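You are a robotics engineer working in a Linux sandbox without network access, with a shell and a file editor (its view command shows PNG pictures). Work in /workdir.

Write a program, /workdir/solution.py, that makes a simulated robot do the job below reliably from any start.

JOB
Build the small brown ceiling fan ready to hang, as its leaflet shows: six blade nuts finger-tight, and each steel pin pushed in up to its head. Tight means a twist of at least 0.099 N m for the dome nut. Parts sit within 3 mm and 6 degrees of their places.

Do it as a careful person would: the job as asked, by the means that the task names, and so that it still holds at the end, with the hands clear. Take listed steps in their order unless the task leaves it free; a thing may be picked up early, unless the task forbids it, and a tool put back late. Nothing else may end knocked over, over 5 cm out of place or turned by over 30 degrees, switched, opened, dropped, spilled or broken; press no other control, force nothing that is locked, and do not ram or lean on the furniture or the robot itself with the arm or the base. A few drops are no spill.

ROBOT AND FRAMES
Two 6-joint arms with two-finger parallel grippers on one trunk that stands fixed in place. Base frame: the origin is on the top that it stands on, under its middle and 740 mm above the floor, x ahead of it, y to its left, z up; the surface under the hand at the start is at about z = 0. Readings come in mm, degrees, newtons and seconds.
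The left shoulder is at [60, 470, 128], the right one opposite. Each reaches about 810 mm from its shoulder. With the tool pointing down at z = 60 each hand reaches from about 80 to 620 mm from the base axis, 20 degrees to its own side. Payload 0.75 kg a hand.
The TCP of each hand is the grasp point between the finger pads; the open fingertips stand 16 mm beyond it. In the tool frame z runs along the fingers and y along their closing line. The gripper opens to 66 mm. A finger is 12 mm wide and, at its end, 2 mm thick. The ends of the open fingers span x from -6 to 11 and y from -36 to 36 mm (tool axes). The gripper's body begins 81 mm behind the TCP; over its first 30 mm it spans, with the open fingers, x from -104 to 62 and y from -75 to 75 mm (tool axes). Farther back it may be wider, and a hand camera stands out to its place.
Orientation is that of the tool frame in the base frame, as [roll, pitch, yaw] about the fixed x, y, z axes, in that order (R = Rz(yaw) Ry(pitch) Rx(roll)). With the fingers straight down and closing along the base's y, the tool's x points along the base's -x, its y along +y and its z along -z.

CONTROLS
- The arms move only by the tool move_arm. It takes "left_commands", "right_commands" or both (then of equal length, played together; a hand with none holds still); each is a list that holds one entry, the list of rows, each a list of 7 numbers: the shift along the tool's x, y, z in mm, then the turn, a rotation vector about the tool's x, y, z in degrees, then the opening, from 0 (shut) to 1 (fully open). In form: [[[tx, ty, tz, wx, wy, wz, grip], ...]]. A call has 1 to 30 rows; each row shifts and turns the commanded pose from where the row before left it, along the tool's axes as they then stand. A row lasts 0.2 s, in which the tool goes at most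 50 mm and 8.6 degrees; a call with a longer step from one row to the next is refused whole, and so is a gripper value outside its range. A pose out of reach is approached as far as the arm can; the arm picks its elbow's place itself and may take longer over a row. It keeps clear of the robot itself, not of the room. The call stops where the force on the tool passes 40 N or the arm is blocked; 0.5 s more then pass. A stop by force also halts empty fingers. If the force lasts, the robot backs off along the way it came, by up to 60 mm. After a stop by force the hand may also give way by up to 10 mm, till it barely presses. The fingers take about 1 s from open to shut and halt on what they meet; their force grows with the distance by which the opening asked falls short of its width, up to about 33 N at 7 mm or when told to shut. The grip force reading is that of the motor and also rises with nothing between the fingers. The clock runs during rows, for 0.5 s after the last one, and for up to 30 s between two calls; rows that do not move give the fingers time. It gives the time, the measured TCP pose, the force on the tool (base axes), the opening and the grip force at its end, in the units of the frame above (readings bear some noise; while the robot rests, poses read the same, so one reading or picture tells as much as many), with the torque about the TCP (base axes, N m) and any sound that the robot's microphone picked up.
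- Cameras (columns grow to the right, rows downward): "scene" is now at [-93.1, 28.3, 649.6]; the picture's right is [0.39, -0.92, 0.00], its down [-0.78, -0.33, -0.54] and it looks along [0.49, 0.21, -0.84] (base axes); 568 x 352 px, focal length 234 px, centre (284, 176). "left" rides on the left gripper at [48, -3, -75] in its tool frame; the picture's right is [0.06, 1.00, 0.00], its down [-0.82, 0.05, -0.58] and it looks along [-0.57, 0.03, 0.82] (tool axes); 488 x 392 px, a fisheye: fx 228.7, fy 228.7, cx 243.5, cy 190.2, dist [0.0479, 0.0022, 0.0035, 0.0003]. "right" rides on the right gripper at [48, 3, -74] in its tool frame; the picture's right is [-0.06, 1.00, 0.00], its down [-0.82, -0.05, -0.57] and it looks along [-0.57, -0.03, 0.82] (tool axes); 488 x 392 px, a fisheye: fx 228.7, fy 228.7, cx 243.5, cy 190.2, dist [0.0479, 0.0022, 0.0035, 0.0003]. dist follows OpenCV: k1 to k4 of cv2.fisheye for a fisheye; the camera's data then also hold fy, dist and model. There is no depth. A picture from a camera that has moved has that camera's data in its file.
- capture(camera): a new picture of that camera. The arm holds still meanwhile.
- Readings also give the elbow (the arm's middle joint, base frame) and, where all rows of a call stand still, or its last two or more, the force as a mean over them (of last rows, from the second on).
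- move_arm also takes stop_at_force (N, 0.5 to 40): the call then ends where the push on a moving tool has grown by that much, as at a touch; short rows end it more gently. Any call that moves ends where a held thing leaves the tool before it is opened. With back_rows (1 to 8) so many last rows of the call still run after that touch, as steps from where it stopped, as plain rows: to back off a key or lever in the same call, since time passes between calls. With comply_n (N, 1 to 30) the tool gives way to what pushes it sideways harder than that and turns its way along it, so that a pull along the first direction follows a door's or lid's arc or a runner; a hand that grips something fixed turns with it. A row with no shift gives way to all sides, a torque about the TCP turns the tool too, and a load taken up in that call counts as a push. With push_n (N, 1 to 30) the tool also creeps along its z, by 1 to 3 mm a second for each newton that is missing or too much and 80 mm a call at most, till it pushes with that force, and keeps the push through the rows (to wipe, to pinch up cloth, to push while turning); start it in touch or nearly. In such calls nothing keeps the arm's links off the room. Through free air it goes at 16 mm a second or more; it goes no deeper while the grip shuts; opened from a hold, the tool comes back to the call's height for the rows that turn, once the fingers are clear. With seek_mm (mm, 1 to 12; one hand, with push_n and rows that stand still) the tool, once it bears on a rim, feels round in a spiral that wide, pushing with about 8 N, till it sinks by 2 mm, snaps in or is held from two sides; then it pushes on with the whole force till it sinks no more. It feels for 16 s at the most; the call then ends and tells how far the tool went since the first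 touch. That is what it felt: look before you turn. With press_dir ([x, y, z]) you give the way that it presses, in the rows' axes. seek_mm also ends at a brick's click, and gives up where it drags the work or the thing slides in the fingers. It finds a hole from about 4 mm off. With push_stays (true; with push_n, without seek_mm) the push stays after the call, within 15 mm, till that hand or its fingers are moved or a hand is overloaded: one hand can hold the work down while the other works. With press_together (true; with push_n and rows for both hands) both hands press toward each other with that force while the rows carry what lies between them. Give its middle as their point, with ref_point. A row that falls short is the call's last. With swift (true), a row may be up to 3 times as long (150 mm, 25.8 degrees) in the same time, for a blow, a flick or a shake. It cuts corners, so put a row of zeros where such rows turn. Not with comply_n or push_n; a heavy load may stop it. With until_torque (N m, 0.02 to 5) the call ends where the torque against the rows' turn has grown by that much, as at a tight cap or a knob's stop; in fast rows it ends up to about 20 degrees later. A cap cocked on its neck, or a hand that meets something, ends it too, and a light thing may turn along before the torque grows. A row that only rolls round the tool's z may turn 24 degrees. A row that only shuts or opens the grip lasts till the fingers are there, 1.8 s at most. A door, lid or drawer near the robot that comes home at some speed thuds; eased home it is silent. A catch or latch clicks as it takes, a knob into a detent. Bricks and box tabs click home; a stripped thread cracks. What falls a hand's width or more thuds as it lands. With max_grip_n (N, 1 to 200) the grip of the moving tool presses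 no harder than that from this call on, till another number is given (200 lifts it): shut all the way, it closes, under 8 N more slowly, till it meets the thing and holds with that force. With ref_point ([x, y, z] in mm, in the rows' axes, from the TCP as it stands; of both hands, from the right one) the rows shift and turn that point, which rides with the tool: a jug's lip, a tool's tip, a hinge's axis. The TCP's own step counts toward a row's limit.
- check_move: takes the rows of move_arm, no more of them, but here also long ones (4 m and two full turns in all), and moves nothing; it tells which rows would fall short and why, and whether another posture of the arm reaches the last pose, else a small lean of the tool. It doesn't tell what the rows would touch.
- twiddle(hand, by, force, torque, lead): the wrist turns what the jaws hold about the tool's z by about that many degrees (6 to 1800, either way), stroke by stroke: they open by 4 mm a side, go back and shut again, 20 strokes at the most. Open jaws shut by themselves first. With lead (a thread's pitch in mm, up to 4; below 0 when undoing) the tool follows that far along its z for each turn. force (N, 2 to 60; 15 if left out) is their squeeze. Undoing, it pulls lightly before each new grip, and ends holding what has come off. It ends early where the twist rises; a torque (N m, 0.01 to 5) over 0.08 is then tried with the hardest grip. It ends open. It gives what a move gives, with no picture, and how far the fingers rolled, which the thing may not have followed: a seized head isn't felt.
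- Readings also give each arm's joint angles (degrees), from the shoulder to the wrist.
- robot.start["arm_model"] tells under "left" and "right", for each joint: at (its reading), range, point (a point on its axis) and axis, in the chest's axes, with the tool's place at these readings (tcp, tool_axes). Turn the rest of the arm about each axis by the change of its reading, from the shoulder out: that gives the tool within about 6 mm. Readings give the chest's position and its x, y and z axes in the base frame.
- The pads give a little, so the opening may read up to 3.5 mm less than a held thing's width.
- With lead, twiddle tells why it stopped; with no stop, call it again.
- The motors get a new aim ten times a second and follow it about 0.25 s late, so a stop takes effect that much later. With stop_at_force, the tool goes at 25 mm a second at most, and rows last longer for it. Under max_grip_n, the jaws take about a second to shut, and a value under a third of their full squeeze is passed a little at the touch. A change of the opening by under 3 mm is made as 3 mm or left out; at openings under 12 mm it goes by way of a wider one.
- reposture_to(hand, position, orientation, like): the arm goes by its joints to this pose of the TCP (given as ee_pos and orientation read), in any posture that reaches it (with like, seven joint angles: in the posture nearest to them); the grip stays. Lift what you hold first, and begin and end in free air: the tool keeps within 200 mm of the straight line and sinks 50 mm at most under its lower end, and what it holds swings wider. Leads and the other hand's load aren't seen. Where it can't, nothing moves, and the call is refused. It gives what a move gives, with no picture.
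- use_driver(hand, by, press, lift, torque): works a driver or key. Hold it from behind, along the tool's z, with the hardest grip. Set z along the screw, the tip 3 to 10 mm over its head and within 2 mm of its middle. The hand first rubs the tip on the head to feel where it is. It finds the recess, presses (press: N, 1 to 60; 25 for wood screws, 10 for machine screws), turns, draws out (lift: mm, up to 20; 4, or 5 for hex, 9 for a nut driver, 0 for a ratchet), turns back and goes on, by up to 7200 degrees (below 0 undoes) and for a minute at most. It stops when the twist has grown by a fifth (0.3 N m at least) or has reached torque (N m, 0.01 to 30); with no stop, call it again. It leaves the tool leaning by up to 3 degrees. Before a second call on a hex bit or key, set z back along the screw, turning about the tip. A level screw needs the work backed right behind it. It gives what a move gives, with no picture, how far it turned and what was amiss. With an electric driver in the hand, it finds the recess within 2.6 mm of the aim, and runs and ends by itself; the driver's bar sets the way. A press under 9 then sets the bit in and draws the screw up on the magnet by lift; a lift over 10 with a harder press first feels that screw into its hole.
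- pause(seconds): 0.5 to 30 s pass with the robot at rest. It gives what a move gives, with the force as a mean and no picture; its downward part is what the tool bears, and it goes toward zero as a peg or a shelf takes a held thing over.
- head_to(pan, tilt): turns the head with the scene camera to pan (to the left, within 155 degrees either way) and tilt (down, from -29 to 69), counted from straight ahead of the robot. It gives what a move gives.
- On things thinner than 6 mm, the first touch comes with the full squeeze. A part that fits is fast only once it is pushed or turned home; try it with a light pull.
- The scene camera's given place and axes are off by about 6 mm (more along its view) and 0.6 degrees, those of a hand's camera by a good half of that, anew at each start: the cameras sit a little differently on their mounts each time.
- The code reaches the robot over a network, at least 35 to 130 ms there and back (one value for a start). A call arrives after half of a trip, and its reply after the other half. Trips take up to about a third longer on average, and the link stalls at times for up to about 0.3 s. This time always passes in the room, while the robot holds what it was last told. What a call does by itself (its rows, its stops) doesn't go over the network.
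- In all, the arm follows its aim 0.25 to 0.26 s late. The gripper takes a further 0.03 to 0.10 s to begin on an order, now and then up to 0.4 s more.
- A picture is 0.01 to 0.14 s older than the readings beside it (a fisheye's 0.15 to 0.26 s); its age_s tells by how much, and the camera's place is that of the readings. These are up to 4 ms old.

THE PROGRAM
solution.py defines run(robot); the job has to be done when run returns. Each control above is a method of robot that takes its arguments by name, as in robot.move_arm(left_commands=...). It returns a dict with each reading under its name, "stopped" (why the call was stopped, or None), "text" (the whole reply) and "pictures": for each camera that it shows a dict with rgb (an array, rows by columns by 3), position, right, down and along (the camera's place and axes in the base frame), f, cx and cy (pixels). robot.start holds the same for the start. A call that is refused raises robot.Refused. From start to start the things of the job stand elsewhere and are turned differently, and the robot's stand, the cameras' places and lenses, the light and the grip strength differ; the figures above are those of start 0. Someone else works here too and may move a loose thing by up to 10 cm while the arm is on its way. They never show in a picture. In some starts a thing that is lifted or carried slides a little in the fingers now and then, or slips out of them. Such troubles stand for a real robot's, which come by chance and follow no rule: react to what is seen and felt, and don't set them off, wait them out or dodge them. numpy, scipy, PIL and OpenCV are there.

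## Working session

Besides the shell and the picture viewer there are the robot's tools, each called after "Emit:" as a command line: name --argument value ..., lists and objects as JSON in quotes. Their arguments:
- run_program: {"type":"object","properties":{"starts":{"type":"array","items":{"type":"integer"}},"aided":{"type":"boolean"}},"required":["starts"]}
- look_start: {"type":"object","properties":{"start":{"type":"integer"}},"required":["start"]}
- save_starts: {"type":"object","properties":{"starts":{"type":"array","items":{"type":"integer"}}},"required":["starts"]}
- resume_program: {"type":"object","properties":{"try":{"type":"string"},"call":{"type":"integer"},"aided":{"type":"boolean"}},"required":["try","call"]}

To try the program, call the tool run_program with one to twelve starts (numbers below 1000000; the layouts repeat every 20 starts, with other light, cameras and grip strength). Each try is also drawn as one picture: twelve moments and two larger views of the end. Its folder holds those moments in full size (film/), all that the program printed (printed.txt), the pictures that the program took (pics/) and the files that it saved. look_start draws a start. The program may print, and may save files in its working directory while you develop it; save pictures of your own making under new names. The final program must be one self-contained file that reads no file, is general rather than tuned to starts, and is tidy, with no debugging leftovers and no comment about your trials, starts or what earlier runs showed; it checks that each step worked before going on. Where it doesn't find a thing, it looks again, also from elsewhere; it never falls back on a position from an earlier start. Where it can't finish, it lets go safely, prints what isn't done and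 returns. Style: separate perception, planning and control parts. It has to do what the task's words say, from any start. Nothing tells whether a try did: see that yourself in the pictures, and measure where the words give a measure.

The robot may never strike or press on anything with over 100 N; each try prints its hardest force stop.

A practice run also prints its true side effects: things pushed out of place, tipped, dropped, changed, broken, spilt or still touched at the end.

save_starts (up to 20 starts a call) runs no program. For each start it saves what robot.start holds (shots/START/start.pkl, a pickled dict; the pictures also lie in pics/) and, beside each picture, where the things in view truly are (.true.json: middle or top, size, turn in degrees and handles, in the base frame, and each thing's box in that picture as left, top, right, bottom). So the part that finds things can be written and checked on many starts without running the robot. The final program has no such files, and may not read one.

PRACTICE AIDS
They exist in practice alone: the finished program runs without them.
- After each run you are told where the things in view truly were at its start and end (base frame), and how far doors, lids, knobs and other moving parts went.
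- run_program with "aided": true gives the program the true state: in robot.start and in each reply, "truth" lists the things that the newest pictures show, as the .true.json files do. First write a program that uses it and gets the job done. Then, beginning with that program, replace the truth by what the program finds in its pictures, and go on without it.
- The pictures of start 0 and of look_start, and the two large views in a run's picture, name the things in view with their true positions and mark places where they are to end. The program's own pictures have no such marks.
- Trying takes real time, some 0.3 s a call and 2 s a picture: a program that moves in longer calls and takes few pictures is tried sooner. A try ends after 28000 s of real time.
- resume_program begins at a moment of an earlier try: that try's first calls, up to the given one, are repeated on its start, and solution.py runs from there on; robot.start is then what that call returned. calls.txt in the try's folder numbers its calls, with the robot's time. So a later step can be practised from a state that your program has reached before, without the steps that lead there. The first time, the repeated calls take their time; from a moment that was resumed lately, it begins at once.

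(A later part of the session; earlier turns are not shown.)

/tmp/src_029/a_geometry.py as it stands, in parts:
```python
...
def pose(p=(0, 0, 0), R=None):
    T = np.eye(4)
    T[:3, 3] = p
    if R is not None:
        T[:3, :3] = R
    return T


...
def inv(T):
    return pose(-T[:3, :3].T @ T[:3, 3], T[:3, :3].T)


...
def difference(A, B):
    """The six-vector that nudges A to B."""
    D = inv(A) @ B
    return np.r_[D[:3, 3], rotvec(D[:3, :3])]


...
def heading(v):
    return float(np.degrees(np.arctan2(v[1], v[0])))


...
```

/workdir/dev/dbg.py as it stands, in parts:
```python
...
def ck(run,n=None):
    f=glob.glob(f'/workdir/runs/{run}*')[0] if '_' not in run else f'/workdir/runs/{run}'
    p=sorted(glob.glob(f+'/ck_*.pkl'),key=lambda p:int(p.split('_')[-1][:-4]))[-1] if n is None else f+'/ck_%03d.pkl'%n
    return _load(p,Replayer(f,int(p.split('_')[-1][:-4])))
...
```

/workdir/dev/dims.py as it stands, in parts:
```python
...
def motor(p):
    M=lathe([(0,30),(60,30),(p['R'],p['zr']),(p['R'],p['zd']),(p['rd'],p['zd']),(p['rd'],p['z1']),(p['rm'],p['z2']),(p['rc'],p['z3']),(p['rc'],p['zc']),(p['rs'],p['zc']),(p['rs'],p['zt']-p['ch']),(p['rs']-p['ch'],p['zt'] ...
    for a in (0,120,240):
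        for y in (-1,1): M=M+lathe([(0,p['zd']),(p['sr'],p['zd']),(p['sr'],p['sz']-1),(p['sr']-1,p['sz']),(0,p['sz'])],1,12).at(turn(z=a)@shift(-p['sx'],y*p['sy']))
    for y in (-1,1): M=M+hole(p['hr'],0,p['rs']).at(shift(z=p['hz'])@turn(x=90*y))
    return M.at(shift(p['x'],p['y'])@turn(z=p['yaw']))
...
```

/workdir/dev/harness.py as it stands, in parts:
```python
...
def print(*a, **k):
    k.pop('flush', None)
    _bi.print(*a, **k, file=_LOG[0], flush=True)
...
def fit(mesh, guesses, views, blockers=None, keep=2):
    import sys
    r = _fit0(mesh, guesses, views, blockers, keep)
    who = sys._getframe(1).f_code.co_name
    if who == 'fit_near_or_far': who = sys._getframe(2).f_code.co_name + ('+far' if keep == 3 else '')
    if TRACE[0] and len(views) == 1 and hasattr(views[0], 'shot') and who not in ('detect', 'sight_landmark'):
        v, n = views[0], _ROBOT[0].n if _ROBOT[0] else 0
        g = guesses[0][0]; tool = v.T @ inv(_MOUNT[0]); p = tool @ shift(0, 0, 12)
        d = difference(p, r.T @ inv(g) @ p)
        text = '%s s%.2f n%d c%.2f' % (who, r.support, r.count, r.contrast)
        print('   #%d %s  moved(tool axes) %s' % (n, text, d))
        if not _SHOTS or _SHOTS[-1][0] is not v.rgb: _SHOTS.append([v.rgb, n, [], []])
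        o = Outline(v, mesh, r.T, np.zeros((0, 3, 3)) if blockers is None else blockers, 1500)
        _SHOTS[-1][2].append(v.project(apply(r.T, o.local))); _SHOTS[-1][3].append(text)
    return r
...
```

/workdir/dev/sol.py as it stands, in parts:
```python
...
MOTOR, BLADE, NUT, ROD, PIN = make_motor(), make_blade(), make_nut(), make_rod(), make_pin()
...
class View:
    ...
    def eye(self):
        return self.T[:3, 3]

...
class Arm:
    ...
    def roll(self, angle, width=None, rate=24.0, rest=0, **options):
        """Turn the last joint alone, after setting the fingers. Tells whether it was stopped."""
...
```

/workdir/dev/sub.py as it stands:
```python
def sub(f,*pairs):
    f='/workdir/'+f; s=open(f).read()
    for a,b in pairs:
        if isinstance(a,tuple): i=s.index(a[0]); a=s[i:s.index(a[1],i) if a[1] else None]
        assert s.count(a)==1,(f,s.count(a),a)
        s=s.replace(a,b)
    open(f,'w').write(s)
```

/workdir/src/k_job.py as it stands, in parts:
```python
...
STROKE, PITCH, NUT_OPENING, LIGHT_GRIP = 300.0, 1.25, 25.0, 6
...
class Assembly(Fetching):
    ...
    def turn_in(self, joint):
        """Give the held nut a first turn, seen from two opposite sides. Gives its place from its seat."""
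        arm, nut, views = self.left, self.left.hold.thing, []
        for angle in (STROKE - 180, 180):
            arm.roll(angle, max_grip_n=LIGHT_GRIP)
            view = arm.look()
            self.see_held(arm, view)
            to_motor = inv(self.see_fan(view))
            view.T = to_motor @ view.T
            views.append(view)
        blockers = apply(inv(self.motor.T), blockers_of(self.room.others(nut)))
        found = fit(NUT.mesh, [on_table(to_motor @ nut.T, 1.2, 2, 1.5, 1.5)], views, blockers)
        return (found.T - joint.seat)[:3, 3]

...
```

```bash
cd /workdir; cat tools/tr.py; cat tools/dbg.sh; cat dev/dbg.py
```

```text
import pickle,sys
run,name,a,b=sys.argv[1],sys.argv[2],int(sys.argv[3]),int(sys.argv[4]); low=float(sys.argv[5]) if len(sys.argv)>5 else -99
L=pickle.load(open(f'/workdir/runs/{run}/log.pkl','rb')); last=None
for n in sorted(k for k in L if k!='start'):
    if a<=n<=b:
        d=[(t['name'][-8:],t['centre'],t['yaw'],t['tilt']) for t in L[n][2].get('truth',[]) or [] if any(w in t['name'] for w in name.split(',')) and t['centre'][2]>low]
        if d!=last and d: print(n,L[n][0][:4],' '.join('%s(%d %d %d)y%d t%d'%(x[0],*x[1],x[2],x[3]) for x in d))
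        last=d
#!/bin/bash
# dbg.sh run : repack all dbg tiles of a run to view/a.png (optional first call, count)
python - "$@" <<'P'
import sys,glob,cv2,numpy as np
d=glob.glob('/workdir/runs/%s*'%sys.argv[1])[0]; skip=int(sys.argv[2]) if len(sys.argv)>2 else 0; n=int(sys.argv[3]) if len(sys.argv)>3 else 12
T=[]
for f in sorted(glob.glob(d+'/dbg_*.jpg'),key=lambda f:int(f.split('_')[-1][:-4])):
    M=cv2.imread(f)
    T+=[t for r in range(0,M.shape[0],520) for c in range(0,2000,500) for t in [M[r:r+520,c:c+500]] if t.mean()>2]
print(len(T),'tiles'); T=T[skip:][:n]; M=np.zeros((520*-(-len(T)//4),500*min(4,len(T)),3),np.uint8)
for k,t in enumerate(T): M[k//4*520:k//4*520+520,k%4*500:k%4*500+500]=t
cv2.imwrite('/workdir/view/a.png',M)
P
import sys,pickle,time,glob,json,os;sys.path[:0]=['/workdir/dev']
exec(compile(''.join(open(f).read() for f in sorted(glob.glob('/workdir/src/*.py'))),'/workdir/dev/sol.py','exec'))
open('/workdir/dev/sol.py','w').write(''.join(open(f).read() for f in sorted(glob.glob('/workdir/src/*.py'))))
np.set_printoptions(precision=2,suppress=True,linewidth=200)
NOB=np.zeros((0,3,3))
def draw(view,items=(),s=2,size=None,centre=None,mask=False,text=''):
    H,W=view.rgb.shape[:2];g=-1 if view.dist is not None else 1
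    m=view.size/2 if centre is None else view.project(np.array(centre,float));w,h=(W,H) if size is None else (size,size)
    A=np.array([[g*s,0,s*w/2-g*s*m[0]],[0,g*s,s*h/2-g*s*m[1]]],float);src=view.rgb[...,::-1].copy()
    if mask: src[cv2.morphologyEx(view.free,cv2.MORPH_GRADIENT,np.ones((2,2)))>0]=(255,0,255)
    im=cv2.warpAffine(src,A,(int(w*s),int(h*s)),flags=cv2.INTER_CUBIC)
    for it in items:
        o=Outline(view,it[0],it[1],it[3] if len(it)>3 else NOB,2000)
        for p in view.project(apply(it[1],o.local))@A[:,:2].T+A[:,2]: cv2.circle(im,tuple(p.round().astype(int)),0,it[2] if len(it)>2 else (0,255,0),-1)
    cv2.putText(im,str(text),(3,14),0,.45,(0,255,255));return im
def sheet(ims,cols,out='/workdir/view/a.png'):
    h=max(i.shape[0] for i in ims);w=max(i.shape[1] for i in ims);M=np.zeros((h*-(-len(ims)//cols),w*cols,3),np.uint8)
    for k,i in enumerate(ims): M[k//cols*h:k//cols*h+i.shape[0],k%cols*w:k%cols*w+i.shape[1]]=i
    cv2.imwrite(out,M)
def start(s): return pickle.load(open(f'/workdir/shots/{s}/start.pkl','rb'))
def readpose(r,side): return pose(r[side+'_ee_pos'],Rotation.from_euler('xyz',r[side+'_orientation'],degrees=True).as_matrix())
exec(open('/workdir/dev/harness.py').read())
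def ck(run,n=None):
    f=glob.glob(f'/workdir/runs/{run}*')[0] if '_' not in run else f'/workdir/runs/{run}'
    p=sorted(glob.glob(f+'/ck_*.pkl'),key=lambda p:int(p.split('_')[-1][:-4]))[-1] if n is None else f+'/ck_%03d.pkl'%n
    return _load(p,Replayer(f,int(p.split('_')[-1][:-4])))
def views_of(run,job,upto=None):
    R=Replayer(f'/workdir/runs/{run}'); out=[]
    last=dict(R.start)
    for n in R.log:
        if n!='start': last.update({k:v for k,v in R.log[n][2].items() if 'joint' in k or 'width' in k})
        if n!='start' and R.log[n][0]=='capture' and (upto is None or n<=upto):
            r=R.reply(n); side=R.log[n][1]['camera']
            if side=='scene': continue
            arm=getattr(job,side); pic=r['pictures'][side]; q=arm.chain.solve(given_pose(pic)@inv(arm.calibration.given_mount),arm.chain.angles(last[side+'_joint angles']))
            v=arm.view_of(pic,q,last[side+'_gripper_width']); v.n=n; v.truth=r.get('truth'); v.tool=arm.calibration.tool(q); out.append(v)
    return out
def true_things(run):
    R=Replayer(f'/workdir/runs/{run}'); T={}
    for n in R.log:
        for t in (R.log[n] if n=='start' else R.log[n][2]).get('truth') or []: T[t['name']+str(t['centre'])]=t
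    return list(T.values())
```

```bash
cd /workdir; python tools/tr.py 030_start30 motor,blade 0 850 50 | cut -c1-200 | tail -70; python tools/tr.py 030_start31 motor 0 850 | cut -c1-200 | tail -60
```

```text
386 move an blade(157 153 80)y179 t0 an blade(423 -5 71)y-61 t6 an motor(335 150 84)y-90 t0
388 move an blade(157 153 80)y179 t0 an blade(422 -5 75)y-61 t3 an motor(335 150 84)y-90 t0
390 move an blade(157 153 80)y179 t0 an blade(422 -5 79)y-61 t1 an motor(335 150 84)y-90 t0
395 move an blade(157 153 80)y179 t0 an blade(422 -5 80)y-61 t0 an motor(335 150 84)y-90 t0
413 move an blade(157 153 80)y179 t0 an blade(422 -6 80)y-61 t0 an motor(335 150 84)y-90 t0
414 move an blade(157 153 80)y179 t0 an blade(422 -6 80)y-61 t0 an motor(335 150 84)y-91 t0
459 move an blade(157 153 80)y178 t0 an blade(421 -6 80)y-61 t0 an motor(335 150 84)y-91 t0
473 move an blade(157 153 80)y179 t0 an blade(422 -6 80)y-61 t0 an motor(335 150 84)y-90 t0
482 move an blade(157 153 80)y179 t0 an blade(422 -5 80)y-61 t0 an motor(335 150 84)y-90 t0
484 move an blade(157 152 80)y179 t0 an blade(423 -5 80)y-61 t0 an motor(335 150 84)y-90 t0
507 move an blade(157 152 80)y179 t0 an blade(422 -5 80)y-61 t0 an motor(335 150 84)y-90 t0
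533 capt an blade(157 152 80)y179 t0 an blade(422 -5 80)y-61 t0
536 capt an blade(157 152 80)y179 t0 an blade(422 -5 80)y-61 t0 an motor(335 150 84)y-90 t0
547 capt an blade(157 152 80)y179 t0 an blade(422 -5 80)y-61 t0
563 move an blade(157 152 80)y179 t0 an blade(422 -5 80)y-61 t0 an blade(358 -262 52)y19 t0
565 move an blade(157 152 80)y179 t0 an blade(422 -5 80)y-61 t0 an blade(248 -77 51)y0 t0
567 move an blade(157 152 80)y179 t0 an blade(422 -5 80)y-61 t0
576 capt an blade(157 152 80)y179 t0 an blade(422 -5 80)y-61 t0 an motor(335 150 84)y-90 t0
585 move an blade(157 152 80)y179 t0 an blade(422 -5 80)y-61 t0 an blade(277 -64 200)y22 t16 an motor(335 150 84)y-90 t0
586 move an blade(157 152 80)y179 t0 an blade(422 -5 80)y-61 t0 an blade(411 279 179)y60 t1 an motor(335 150 84)y-90 t0
587 move an blade(157 152 80)y179 t0 an blade(422 -5 80)y-61 t0 an blade(410 280 111)y60 t2 an motor(335 150 84)y-90 t0
589 move an blade(157 152 80)y179 t0 an blade(422 -5 80)y-61 t0 an blade(424 304 104)y60 t1 an motor(335 150 84)y-90 t0
590 move an blade(157 152 80)y179 t0 an blade(422 -5 80)y-61 t0 an blade(424 304 99)y60 t2 an motor(335 150 84)y-90 t0
593 move an blade(157 152 80)y179 t0 an blade(422 -5 80)y-61 t0 an blade(425 306 99)y60 t2 an motor(335 150 84)y-90 t0
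595 move an blade(157 152 80)y179 t0 an blade(422 -5 80)y-61 t0 an blade(425 304 89)y60 t2 an motor(335 150 84)y-90 t0
597 move an blade(157 152 80)y179 t0 an blade(422 -5 80)y-61 t0 an blade(426 304 73)y59 t5 an motor(335 150 84)y-90 t0
599 move an blade(157 152 80)y179 t0 an blade(422 -5 80)y-61 t0 an blade(426 304 72)y59 t5 an motor(335 150 84)y-90 t0
600 move an blade(157 152 80)y179 t0 an blade(422 -5 80)y-61 t0 an blade(425 304 67)y60 t8 an motor(335 150 84)y-90 t0
624 capt an blade(157 152 80)y179 t0 an blade(422 -5 80)y-61 t0 an blade(425 304 67)y60 t8
633 capt an blade(157 152 80)y179 t0 an blade(422 -5 80)y-61 t0 an blade(425 304 67)y60 t8 an motor(335 150 84)y-90 t0
637 capt an blade(157 152 80)y179 t0 an blade(422 -5 80)y-61 t0 an blade(425 304 67)y60 t8
643 capt an blade(157 152 80)y179 t0 an blade(422 -5 80)y-61 t0 an blade(425 304 67)y60 t8 an motor(335 150 84)y-90 t0
645 capt an blade(157 152 80)y179 t0 an blade(422 -5 80)y-61 t0 an blade(425 304 67)y60 t8
652 move an blade(157 153 80)y179 t0 an blade(422 -5 80)y-61 t0 an blade(425 304 67)y60 t8
656 move an blade(157 153 80)y179 t0 an blade(422 -5 80)y-61 t0 an blade(425 304 68)y60 t8
663 move an blade(157 153 80)y179 t0 an blade(422 -5 80)y-61 t0 an blade(425 304 71)y59 t6
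664 move an blade(157 153 80)y179 t0 an blade(422 -5 80)y-61 t0 an blade(425 304 71)y60 t6
665 move an blade(157 153 80)y179 t0 an blade(422 -5 80)y-61 t0 an blade(425 304 75)y59 t3
667 move an blade(157 153 80)y179 t0 an blade(422 -5 80)y-61 t0 an blade(425 304 79)y59 t1
672 move an blade(157 153 80)y179 t0 an blade(422 -5 80)y-61 t0 an blade(426 304 80)y59 t0
695 capt an blade(157 153 80)y179 t0 an blade(422 -5 80)y-61 t0 an blade(426 304 80)y59 t0 an motor(335 151 84)y-90 t0
726 capt an blade(157 153 80)y179 t0 an blade(422 -5 80)y-61 t0 an blade(426 304 80)y59 t0
728 move an blade(157 154 80)y178 t0 an blade(421 -5 80)y-62 t0 an blade(427 303 80)y59 t0
740 capt an blade(157 154 80)y178 t0 an blade(421 -5 80)y-62 t0 an blade(427 303 80)y59 t0 an motor(335 151 84)y-91 t0
749 move an blade(157 154 80)y178 t0 an blade(421 -6 80)y-62 t0 an blade(427 303 80)y59 t0 an motor(335 151 84)y-91 t0
751 move an blade(157 154 80)y178 t0 an blade(421 -5 80)y-62 t0 an blade(427 303 80)y59 t0 an motor(335 151 84)y-91 t0
756 move an blade(157 155 80)y178 t0 an blade(421 -6 80)y-62 t0 an blade(427 303 80)y58 t0 an motor(335 151 84)y-91 t0
758 move an blade(157 155 80)y178 t0 an blade(421 -6 80)y-62 t0 an blade(428 303 80)y58 t0 an motor(335 151 84)y-91 t0
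783 move an blade(159 164 80)y175 t0 an blade(414 -10 80)y-65 t0 an blade(437 298 80)y55 t0 an motor(337 151 84)y-94 t0
784 move an blade(158 152 80)y180 t0 an blade(426 -1 80)y-60 t0 an blade(425 308 80)y60 t0 an motor(337 153 84)y-89 t0
790 move an blade(159 157 80)y178 t0 an blade(423 -4 80)y-62 t0 an blade(430 305 81)y58 t0 an motor(338 153 84)y-91 t0
792 capt an blade(159 157 80)y178 t0 an blade(423 -4 80)y-62 t0 an blade(430 305 81)y58 t0
800 move an blade(160 159 80)y178 t0 an blade(422 -5 80)y-63 t0 an blade(432 304 81)y58 t0
801 move an blade(160 156 80)y178 t0 an blade(424 -4 80)y-62 t0 an blade(430 305 81)y58 t0
802 capt an blade(160 156 80)y178 t0 an blade(424 -4 80)y-62 t0 an blade(430 305 81)y58 t0 an motor(338 153 84)y-91 t0
810 move an blade(160 156 80)y178 t0 an blade(424 -4 80)y-62 t0 an blade(430 305 81)y59 t0 an motor(338 153 84)y-91 t0
811 move an blade(159 156 80)y178 t0 an blade(424 -3 80)y-62 t0 an blade(430 305 81)y59 t0 an motor(338 153 84)y-91 t0
812 move an blade(159 156 80)y178 t0 an blade(424 -3 80)y-62 t0 an blade(429 305 81)y59 t0 an motor(338 153 84)y-91 t0
815 move an blade(159 156 80)y178 t0 an blade(424 -3 80)y-62 t0 an blade(429 306 81)y59 t0 an motor(338 153 84)y-91 t0
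816 move an blade(159 156 80)y179 t0 an blade(424 -3 80)y-62 t0 an blade(429 306 81)y59 t0 an motor(338 153 84)y-91 t0
817 move an blade(159 156 80)y179 t0 an blade(424 -3 80)y-61 t0 an blade(429 306 81)y59 t0 an motor(338 153 84)y-90 t0
818 move an blade(159 155 80)y179 t0 an blade(424 -3 80)y-61 t0 an blade(429 306 81)y59 t0 an motor(338 153 84)y-90 t0
819 move an blade(159 155 80)y179 t0 an blade(424 -3 80)y-61 t0 an blade(429 306 81)y59 t0 an motor(337 153 84)y-90 t0
820 move an blade(159 154 80)y179 t0 an blade(425 -2 80)y-61 t0 an blade(427 307 81)y59 t0 an motor(337 153 84)y-90 t0
822 move an blade(159 154 80)y179 t0 an blade(425 -2 80)y-61 t0 an blade(427 307 80)y59 t0 an motor(337 153 84)y-90 t0
823 move an blade(159 154 80)y179 t0 an blade(425 -2 80)y-61 t0 an blade(427 307 81)y59 t0 an motor(337 153 84)y-90 t0
825 move an blade(159 154 80)y179 t0 an blade(425 -2 80)y-61 t0 an blade(427 307 80)y59 t0 an motor(337 153 84)y-90 t0
832 capt an blade(159 154 80)y179 t0 an blade(425 -2 80)y-61 t0 an blade(427 307 80)y59 t0
837 move an blade(159 155 80)y179 t0 an blade(425 -2 80)y-61 t0 an blade(428 306 81)y59 t0
846 move an blade(160 158 80)y178 t0 an blade(422 -4 80)y-62 t0 an blade(431 305 81)y58 t0
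7 capt an motor(335 150 84)y-90 t0
13 capt an motor(335 150 84)y-90 t0
21 capt an motor(335 150 84)y-90 t0
45 capt an motor(335 150 84)y-90 t0
84 capt an motor(335 150 84)y-90 t0
109 capt an motor(335 150 84)y-90 t0
176 capt an motor(335 150 84)y-90 t0
184 capt an motor(335 150 84)y-90 t0
266 move an motor(335 150 84)y-90 t0
269 capt an motor(335 150 84)y-90 t0
287 move an motor(335 150 84)y-90 t0
333 capt an motor(335 150 84)y-90 t0
391 move an motor(334 150 84)y-92 t0
462 move an motor(334 150 84)y-91 t0
502 move an motor(334 150 84)y-92 t0
539 move an motor(334 150 84)y-92 t0
549 move an motor(334 150 84)y-92 t0
572 move an motor(334 150 84)y-91 t0
627 move an motor(334 150 84)y-92 t0
740 move an motor(334 150 84)y-91 t0
750 move an motor(334 150 84)y-92 t0
761 move an motor(336 151 84)y-96 t0
762 move an motor(339 149 84)y-88 t0
772 move an motor(339 150 84)y-89 t0
773 move an motor(339 151 84)y-87 t0
777 move an motor(339 151 84)y-86 t0
```

View /workdir/runs/030_start30/dbg_606.jpg

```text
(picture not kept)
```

```bash
cd /workdir; export OPENBLAS_NUM_THREADS=1; grep -n "def level" -A6 src/a_geometry.py; grep -n "def spread" -A12 src/*.py | head -30; cat > /tmp/a.py <<'E'
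exec(open('/workdir/dev/dbg.py').read())
for run in ('030_start30','030_start31','030_start34'):
    for p in sorted(glob.glob(f'/workdir/runs/{run}/ck_*.pkl'),key=lambda p:int(p.split('_')[-1][:-4])):
        n=int(p.split('_')[-1][:-4]); j=ck(run,n); T=j.motor.T
        print(run,n,T[:3,3],'yaw %.1f'%heading(T[:3,0]), [difference(T@k.seat,t.T).round(1).tolist() for k,t in j.seated.items() if k.kind is BLADE and t.firm])
E
python /tmp/a.py
```

```text
src/a_geometry.py:103:def spread(sigmas, frame=None, thing=None):
src/a_geometry.py-104-    """Covariance of the pose of a thing that may shift and turn along the axes of a frame."""
src/a_geometry.py-105-    A = np.eye(6) if frame is None else carried(inv(thing) @ frame)
src/a_geometry.py-106-    return A @ np.diag(np.square(sigmas)) @ A.T
src/a_geometry.py-107-
src/a_geometry.py-108-
src/a_geometry.py-109-def tilt_of(T):
src/a_geometry.py-110-    return angle_between(T[:3, 2], EZ)
src/a_geometry.py-111-
src/a_geometry.py-112-
src/a_geometry.py-113-def ramp(x, low, high):
src/a_geometry.py-114-    return np.clip((x - low) / (high - low), 0, 1)
src/a_geometry.py-115-
030_start30 43 [337.64 148.44   0.  ] yaw -0.3 []
030_start30 73 [337.48 147.79   0.  ] yaw -0.4 []
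030_start30 198 [337.14 147.96   0.  ] yaw 0.1 []
030_start30 274 [337.29 148.49   0.  ] yaw -0.4 []
030_start30 291 [337.1  148.37   0.  ] yaw -0.6 []
030_start30 349 [337.85 148.54   0.  ] yaw -1.1 [[0.3, 0.3, 0.3, -0.3, -0.2, -0.9]]
030_start30 417 [337.2  148.57   0.  ] yaw -0.6 [[0.3, 0.3, 0.3, -0.3, -0.2, -0.9]]
030_start30 514 [337.19 148.34   0.  ] yaw -0.2 [[0.3, 0.3, 0.3, -0.3, -0.2, -0.9]]
030_start30 531 [337.4  148.87   0.  ] yaw -0.5 [[0.3, 0.3, 0.3, -0.3, -0.2, -0.9]]
030_start30 602 [338.03 149.22   0.  ] yaw -0.4 [[0.3, 0.3, 0.3, -0.3, -0.2, -0.9], [0.1, -0.4, 0.4, -0.0, -0.3, -1.3]]
030_start30 691 [338.21 148.55   0.  ] yaw -0.5 [[0.3, 0.3, 0.3, -0.3, -0.2, -0.9], [0.1, -0.4, 0.4, -0.0, -0.3, -1.3]]
030_start30 827 [338.21 148.55   0.  ] yaw -0.5 [[0.3, 0.3, 0.3, -0.3, -0.2, -0.9], [0.1, -0.4, 0.4, -0.0, -0.3, -1.3]]
030_start31 41 [337.57 147.49   0.  ] yaw -0.4 []
030_start31 68 [337.56 147.59   0.  ] yaw -0.3 []
030_start31 158 [337.48 147.47   0.  ] yaw -0.3 []
030_start31 234 [337.57 147.92   0.  ] yaw -0.5 []
030_start31 251 [337.41 147.66   0.  ] yaw -0.6 []
030_start31 320 [337.65 147.76   0.  ] yaw -0.9 [[0.1, 0.5, 0.2, -0.3, -0.2, -0.6]]
030_start31 397 [337.44 147.43   0.  ] yaw -1.0 [[0.1, 0.5, 0.2, -0.3, -0.2, -0.6]]
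030_start31 487 [336.8 147.2   0. ] yaw -1.7 [[0.1, 0.5, 0.2, -0.3, -0.2, -0.6]]
030_start31 504 [336.94 147.05   0.  ] yaw -1.9 [[0.1, 0.5, 0.2, -0.3, -0.2, -0.6]]
030_start31 575 [336.5  147.46   0.  ] yaw -1.7 [[0.1, 0.5, 0.2, -0.3, -0.2, -0.6], [-0.1, -0.2, -0.0, 0.2, -0.4, -1.1]]
030_start31 679 [336.57 147.42   0.  ] yaw -2.2 [[0.1, 0.5, 0.2, -0.3, -0.2, -0.6], [-0.1, -0.2, -0.0, 0.2, -0.4, -1.1]]
030_start34 44 [333.44 145.72   0.  ] yaw -0.6 []
030_start34 107 [333.43 144.98   0.  ] yaw -0.6 []
030_start34 232 [333.23 146.21   0.  ] yaw -1.5 []
030_start34 344 [332.09 146.69   0.  ] yaw -4.1 []
030_start34 361 [332.07 146.86   0.  ] yaw -4.0 []
030_start34 469 [332.68 146.88   0.  ] yaw -4.2 [[0.1, 0.3, 0.3, -0.4, -0.3, -0.3]]
030_start34 586 [331.75 145.56   0.  ] yaw -4.6 [[0.1, 0.3, 0.3, -0.4, -0.3, -0.3]]
```

View /workdir/runs/030_start30/dbg_695.jpg

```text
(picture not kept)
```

```bash
cd /workdir; export OPENBLAS_NUM_THREADS=1; cat src/a_geometry.py | sed -n 1,125p; cat > /tmp/a.py <<'E'
exec(open('/workdir/dev/dbg.py').read())
for run in ('030_start30','030_start31','030_start34'):
    for p in sorted(glob.glob(f'/workdir/runs/{run}/ck_*.pkl'),key=lambda p:int(p.split('_')[-1][:-4])):
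        n=int(p.split('_')[-1][:-4]); j=ck(run,n); T=j.motor.T
        print(run,n,'%.1e'%np.abs(T[:3,:3].T@T[:3,:3]-np.eye(3)).max())
E
python /tmp/a.py
```

```text
import contextlib
import itertools
from functools import lru_cache

import cv2
import numpy as np
from scipy.spatial import ConvexHull
from scipy.spatial.distance import cdist
from scipy.spatial.transform import Rotation

# ======================================================================================
# Geometry: poses are 4 x 4 matrices, lengths are in mm and angles in degrees
# ======================================================================================

EX, EY, EZ = np.eye(3)


def unit(v):
    v = np.asarray(v, float)
    return v / np.maximum(np.linalg.norm(v, axis=-1, keepdims=True), 1e-12)


def rot(vector):
    return Rotation.from_rotvec(np.array(vector, float), degrees=True).as_matrix()


def rotvec(R):
    return Rotation.from_matrix(R).as_rotvec(degrees=True)


def pose(p=(0, 0, 0), R=None):
    T = np.eye(4)
    T[:3, 3] = p
    if R is not None:
        T[:3, :3] = R
    return T


def shift(x=0.0, y=0.0, z=0.0):
    return pose((x, y, z))


def turn(x=0.0, y=0.0, z=0.0):
    return pose(R=rot((x, y, z)))


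def inv(T):
    return pose(-T[:3, :3].T @ T[:3, 3], T[:3, :3].T)


def apply(T, points):
    return np.asarray(points, float) @ T[:3, :3].T + T[:3, 3]


def moved(T, vector):
    """T shifted along the outer frame's axes."""
    return pose(vector) @ T


def nudged(T, step):
    """T shifted and turned along its own axes by a six-vector."""
    return T @ pose(step[:3], rot(step[3:]))


def difference(A, B):
    """The six-vector that nudges A to B."""
    D = inv(A) @ B
    return np.r_[D[:3, 3], rotvec(D[:3, :3])]


def distance(A, B):
    return float(np.linalg.norm(A[:3, 3] - B[:3, 3]))


def angle_between(a, b):
    return float(np.degrees(np.arccos(np.clip(unit(a) @ unit(b), -1, 1))))


def heading(v):
    return float(np.degrees(np.arctan2(v[1], v[0])))


def wrap(angle, period=360.0):
    return (angle + period / 2) % period - period / 2


def swing(a, b):
    """The smallest rotation that takes direction a to direction b."""
    return rot(unit(np.cross(a, b)) * angle_between(a, b))


def blend(A, B, s):
    R = A[:3, :3] @ rot(s * rotvec(A[:3, :3].T @ B[:3, :3]))
    return pose((1 - s) * A[:3, 3] + s * B[:3, 3], R)


def carried(T):
    """The matrix that rewrites a six-vector from the axes of T into the outer ones."""
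    R = T[:3, :3]
    return np.block([[R, np.radians(np.cross(T[:3, 3], R.T).T)], [0 * R, R]])


def spread(sigmas, frame=None, thing=None):
    """Covariance of the pose of a thing that may shift and turn along the axes of a frame."""
    A = np.eye(6) if frame is None else carried(inv(thing) @ frame)
    return A @ np.diag(np.square(sigmas)) @ A.T


def tilt_of(T):
    return angle_between(T[:3, 2], EZ)


def ramp(x, low, high):
    return np.clip((x - low) / (high - low), 0, 1)


def pointing(yaw=0.0, lean=0.0):
    """Tool attitude: fingers down, then leaning forward along the heading yaw."""
    return rot(yaw * EZ) @ rot(-lean * EY) @ np.diag([-1.0, 1.0, -1.0])


class Mesh:
    """A shape as triangles (to hide things) and edges (to be sought in pictures).

    An edge is a row of: two ends, the normals of its two faces, its kind and its paint.
030_start30 43 2.2e-16
030_start30 73 1.3e-15
030_start30 198 2.6e-12
030_start30 274 3.3e-10
030_start30 291 6.6e-10
030_start30 349 5.2e-09
030_start30 417 6.7e-07
030_start30 514 8.6e-05
030_start30 531 1.7e-04
030_start30 602 3.4e-04
030_start30 691 2.2e-02
030_start30 827 2.2e-02
030_start31 41 2.2e-16
030_start31 68 8.9e-16
030_start31 158 1.1e-13
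030_start31 234 1.5e-11
030_start31 251 2.9e-11
030_start31 320 1.2e-10
030_start31 397 1.5e-08
030_start31 487 1.9e-06
030_start31 504 3.8e-06
030_start31 575 7.6e-06
030_start31 679 9.8e-04
030_start34 44 1.1e-16
030_start34 107 2.8e-15
030_start34 232 6.1e-12
030_start34 344 5.0e-08
030_start34 361 9.9e-08
030_start34 469 1.6e-06
030_start34 586 6.5e-03
```

```bash
cd /workdir; python - <<'E'
exec(open('dev/sub.py').read())
sub('src/a_geometry.py',("    return pose(-T[:3, :3].T @ T[:3, 3], T[:3, :3].T)","    return np.linalg.inv(T)"))
sub('src/k_job.py',("            arm.roll(angle, max_grip_n=LIGHT_GRIP)","            arm.roll(angle, rest=1, max_grip_n=LIGHT_GRIP)"))
E
cd runs/030_start32; grep -v "^detect" log.txt | sed 's/moved(tool axes)//' | cut -c1-230 | awk '/== done blade#0/{f=1} f' | head -120
```

```text
== done blade#0  call 76  t 142  cpu 25  wall {'reposture_to': 1, 'move_arm': 112, 'capture': 52}
> screw_on nut#1  @76
> start_nut nut#1  @76
> take left nut(458,94,7) lean0/h-35  @76
   #79 see_loose s0.90 n91 c0.83   [-0.05  0.06 -0.35  0.09 -0.12 -1.19]
   settle 1 calls -> 0.37
   #86 see_held s0.93 n57 c0.73   [ 0.6  -0.11 -1.01 -0.78 -1.54  0.21]
   @86 held tool [459.72  92.48  62.27] width 12.5 gripF 7.8 F [1.3, -0.7, -3.2] Tq [-0.07, -0.11, -0.02] bias [ 0.   -0.06 -0.    0.    0.2   0.  ]
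     hold [ 1.69 -0.17 -0.51 -0.78 -1.72  0.22]
     truth dome nut [460.0, 92.0, 51.0] yaw -125.0 tilt 0
> align left motor(333,149,69)  [ 0.  0. 34.]  @86
   #90 see_held s0.91 n58 c0.48   [ 0.46  0.05 -0.85 -0.05 -0.23 -0.08]
   #90 see_fan s0.85 n417 c0.36   [-0.67 -0.18  0.31 -0.04 -0.02  0.19]
> put left lean0/h75  @90
   #93 see_held s0.88 n60 c0.57   [ 0.26 -0.05 -0.59  0.01 -0.28  0.39]
> advance left  [0. 0. 1.] -1.00  @95
< advance -0.33
   @96  tool [150.57 251.4   17.31] width 12.9 gripF 8.6 F [-0.7, 1.1, 8.3] Tq [0.15, 0.1, -0.05] bias [-0.05 -0.35  0.19  0.13  0.24  0.02]
   #100 see_loose s0.77 n89 c0.73   [-0.54  1.06  0.02 -0.07  0.26  2.41]
trouble: the nut does not take to its stud
> withdraw left  @100
> screw_on nut#1  @102
> start_nut nut#1  @102
> take left nut(482,218,7) lean0/h80  @102
   #106 see_loose s0.83 n89 c0.75   [ 0.51 -0.12 -0.06 -0.03 -0.05  1.22]
   settle 7 calls -> 0.25
   #119 see_held s0.92 n59 c0.60   [ 0.17 -0.08 -0.41 -0.98 -0.97  0.95]
   @119 held tool [482.05 215.41  60.82] width 12.5 gripF 10.1 F [0.4, -0.7, -3.3] Tq [-0.09, -0.11, 0.0] bias [ 0.   -0.12  0.19  0.   -0.14  0.  ]
     hold [-0.87 -0.15 -2.14 -0.99  0.12  0.95]
> align left motor(333,150,69)  [ 0.  0. 34.]  @119
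   #123 see_held s0.90 n58 c0.51   [ 0.15  0.06 -0.34  0.23  0.01  0.47]
   #123 see_fan s0.83 n404 c0.37   [ 0.26 -0.1   0.59 -0.01 -0.03 -0.25]
> set_nut nut#1   @123
   settle 5 calls -> 0.62
> advance left  [0. 0. 1.] 5.60  @130
< advance 8.60
   @131  tool [264.55 168.86 101.74] width 12.9 gripF 7.1 F [-0.5, 0.2, 5.6] Tq [0.11, 0.07, -0.03] bias [-0.12 -0.42  0.5   0.02 -0.11  0.  ]
   settle 4 calls -> 0.81
> advance left  [0. 0. 1.] 5.60  @137
< advance 7.91
   @138  tool [264.73 169.87 101.05] width 12.5 gripF 7.4 F [-0.7, 1.2, 6.5] Tq [0.14, 0.08, -0.03] bias [-0.12 -0.36  0.44  0.1  -0.08 -0.06]
   settle 3 calls -> 0.77
> advance left  [0. 0. 1.] 5.60  @143
< advance 7.23
   @144  tool [264.73 169.16 100.37] width 12.5 gripF 7.7 F [-0.5, -0.1, 5.2] Tq [0.15, 0.04, -0.04] bias [-0.12 -0.42  0.48  0.14 -0.1  -0.06]
   settle 3 calls -> 0.27
> advance left  [0. 0. 1.] 5.60  @149
< advance 7.57
   @150  tool [265.33 170.42 100.7 ] width 12.5 gripF 7.5 F [1.4, 0.7, 7.6] Tq [0.09, 0.09, 0.01] bias [-0.03 -0.44  0.46  0.02 -0.06 -0.  ]
> turn_in nut#1  @150
   #152 see_held s0.36 n62 c0.10   [ 0.44  0.05 -0.26 -0.21  0.29 -0.17]
   #152 see_held+far s0.85 n63 c0.88   [  3.48   0.07  -4.15  -0.1  -24.07  -0.84]
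   #152 see_fan s0.85 n266 c0.36   [-0.05  0.06  0.06  0.07 -0.04  0.36]
   #154 see_held s0.91 n62 c0.67   [ 0.17  0.04 -0.13  0.05 -0.94 -0.27]
   #154 see_fan s0.98 n168 c0.46   [-0.29  0.26  0.32 -0.09  0.08  0.54]
< turn_in [ 3.15 -1.02  9.22]
> advance left  [0. 0. 1.] 34.00  @157
< advance 33.46
   @158  tool [263.   169.67 122.31] width 12.5 gripF 9.4 F [0.5, -1.0, -3.5] Tq [-0.13, -0.06, 0.01] bias [-0.03 -0.44  0.46  0.02 -0.06 -0.  ]
> align left motor(333,148,69)  [ 0.  0. 34.]  @158
   #161 see_held s0.81 n53 c0.95   [ 0.15  0.03 -0.28 -0.09  0.34 -0.11]
   #161 see_fan s0.91 n429 c0.47   [-0.28 -0.02  0.07  0.3  -0.04 -0.62]
> put left lean0/h29  @161
   #164 see_held s0.89 n53 c0.96   [ 0.1   0.01  0.05 -0.01  0.19  0.01]
   #165 move_arm: stopped in row 7 (left hand): the force on the tool passed its limit at 44 N (the readings are from after the stop); the commanded pose is now the measured one
trouble: the left arm was stopped: stopped in row 7 (left hand): the force on the tool passed its limit at 44 N (the readings are from after the stop); the commanded pose is now the measured one
> withdraw left  @165
> screw_on nut#1  @168
> start_nut nut#1  @168
> align left motor(333,149,69)  [ 0.  0. 34.]  @168
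   #172 see_held s0.88 n52 c0.98   [ 0.2   0.    0.1  -0.18  0.54  0.1 ]
   #172 see_fan s0.88 n435 c0.43   [ 0.03  0.16  0.19  0.04 -0.03 -0.05]
> put left lean0/h29  @172
   #176 see_held s0.91 n58 c0.98   [-0.47  0.03  0.52 -0.07 -0.81 -0.03]
   #177 move_arm: stopped in row 7 (left hand): the force on the tool passed its limit at 41 N (the readings are from after the stop); the commanded pose is now the measured one
trouble: the left arm was stopped: stopped in row 7 (left hand): the force on the tool passed its limit at 41 N (the readings are from after the stop); the commanded pose is now the measured one
> withdraw left  @177
> screw_on nut#1  @180
> start_nut nut#1  @180
> align left motor(333,149,69)  [ 0.  0. 34.]  @180
   #184 see_held s0.81 n53 c0.95   [ 0.13 -0.02 -0.03 -0.19  0.35 -0.13]
   #184 see_fan s0.89 n457 c0.45   [ 0.11  0.17  0.02  0.06  0.01 -0.07]
> put left lean0/h29  @184
   #187 see_held s0.93 n53 c0.96   [ 0.09  0.03  0.05 -0.04  0.22  0.05]
   #188 move_arm: stopped in row 6 (left hand): the force on the tool passed its limit at 44 N (the readings are from after the stop); the commanded pose is now the measured one
trouble: the left arm was stopped: stopped in row 6 (left hand): the force on the tool passed its limit at 44 N (the readings are from after the stop); the commanded pose is now the measured one
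> withdraw left  @188
> screw_on nut#1  @191
> start_nut nut#1  @191
> align left motor(333,149,69)  [ 0.  0. 34.]  @191
   #194 see_held s0.87 n53 c0.95   [ 0.16  0.02 -0.09 -0.09  0.36 -0.04]
   #194 see_fan s0.88 n448 c0.44   [-0.09 -0.33  0.36 -0.02 -0.06  0.07]
> put left lean0/h29  @194
   #197 see_held s0.92 n53 c0.94   [-0.01  0.01  0.04  0.02 -0.08 -0.1 ]
   #198 move_arm: stopped in row 7 (left hand): the force on the tool passed its limit at 40 N (the readings are from after the stop); the commanded pose is now the measured one
trouble: the left arm was stopped: stopped in row 7 (left hand): the force on the tool passed its limit at 40 N (the readings are from after the stop); the commanded pose is now the measured one
> withdraw left  @198
> screw_on nut#1  @201
> start_nut nut#1  @201
> align left motor(333,149,69)  [ 0.  0. 34.]  @201
   #204 see_held s0.88 n52 c0.97   [ 0.19  0.03 -0.11 -0.07  0.5  -0.08]
   #204 see_fan s0.89 n444 c0.44   [ 0.06  0.23  0.1   0.01 -0.02 -0.04]
> put left lean0/h29  @204
   #207 see_held s0.93 n66 c0.95   [-0.39  0.1   0.32 -0.22 -0.75 -0.02]
   #209 move_arm: stopped in row 8 (left hand): the force on the tool passed its limit at 44 N (the readings are from after the stop); the commanded pose is now the measured one
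trouble: the left arm was stopped: stopped in row 8 (left hand): the force on the tool passed its limit at 44 N (the readings are from after the stop); the commanded pose is now the measured one
> withdraw left  @209
> screw_on nut#1  @212
> start_nut nut#1  @212
> align left motor(333,149,69)  [ 0.  0. 34.]  @212
   #216 see_held s0.83 n54 c0.96   [ 0.05  0.   -0.   -0.1   0.41 -0.02]
   #216 see_fan s0.89 n458 c0.43   [-0.03 -0.09  0.15  0.01  0.   -0.04]
> put left lean0/h29  @216
   #219 see_held s0.89 n54 c0.95   [ 0.14  0.02  0.06  0.    0.3  -0.08]
   #220 move_arm: stopped in row 8 (left hand): the force on the tool passed its limit at 42 N (the readings are from after the stop); the commanded pose is now the measured one
trouble: the left arm was stopped: stopped in row 8 (left hand): the force on the tool passed its limit at 42 N (the readings are from after the stop); the commanded pose is now the measured one
> withdraw left  @220
> screw_on nut#1  @223
> start_nut nut#1  @223
> align left motor(333,149,69)  [ 0.  0. 34.]  @223
```

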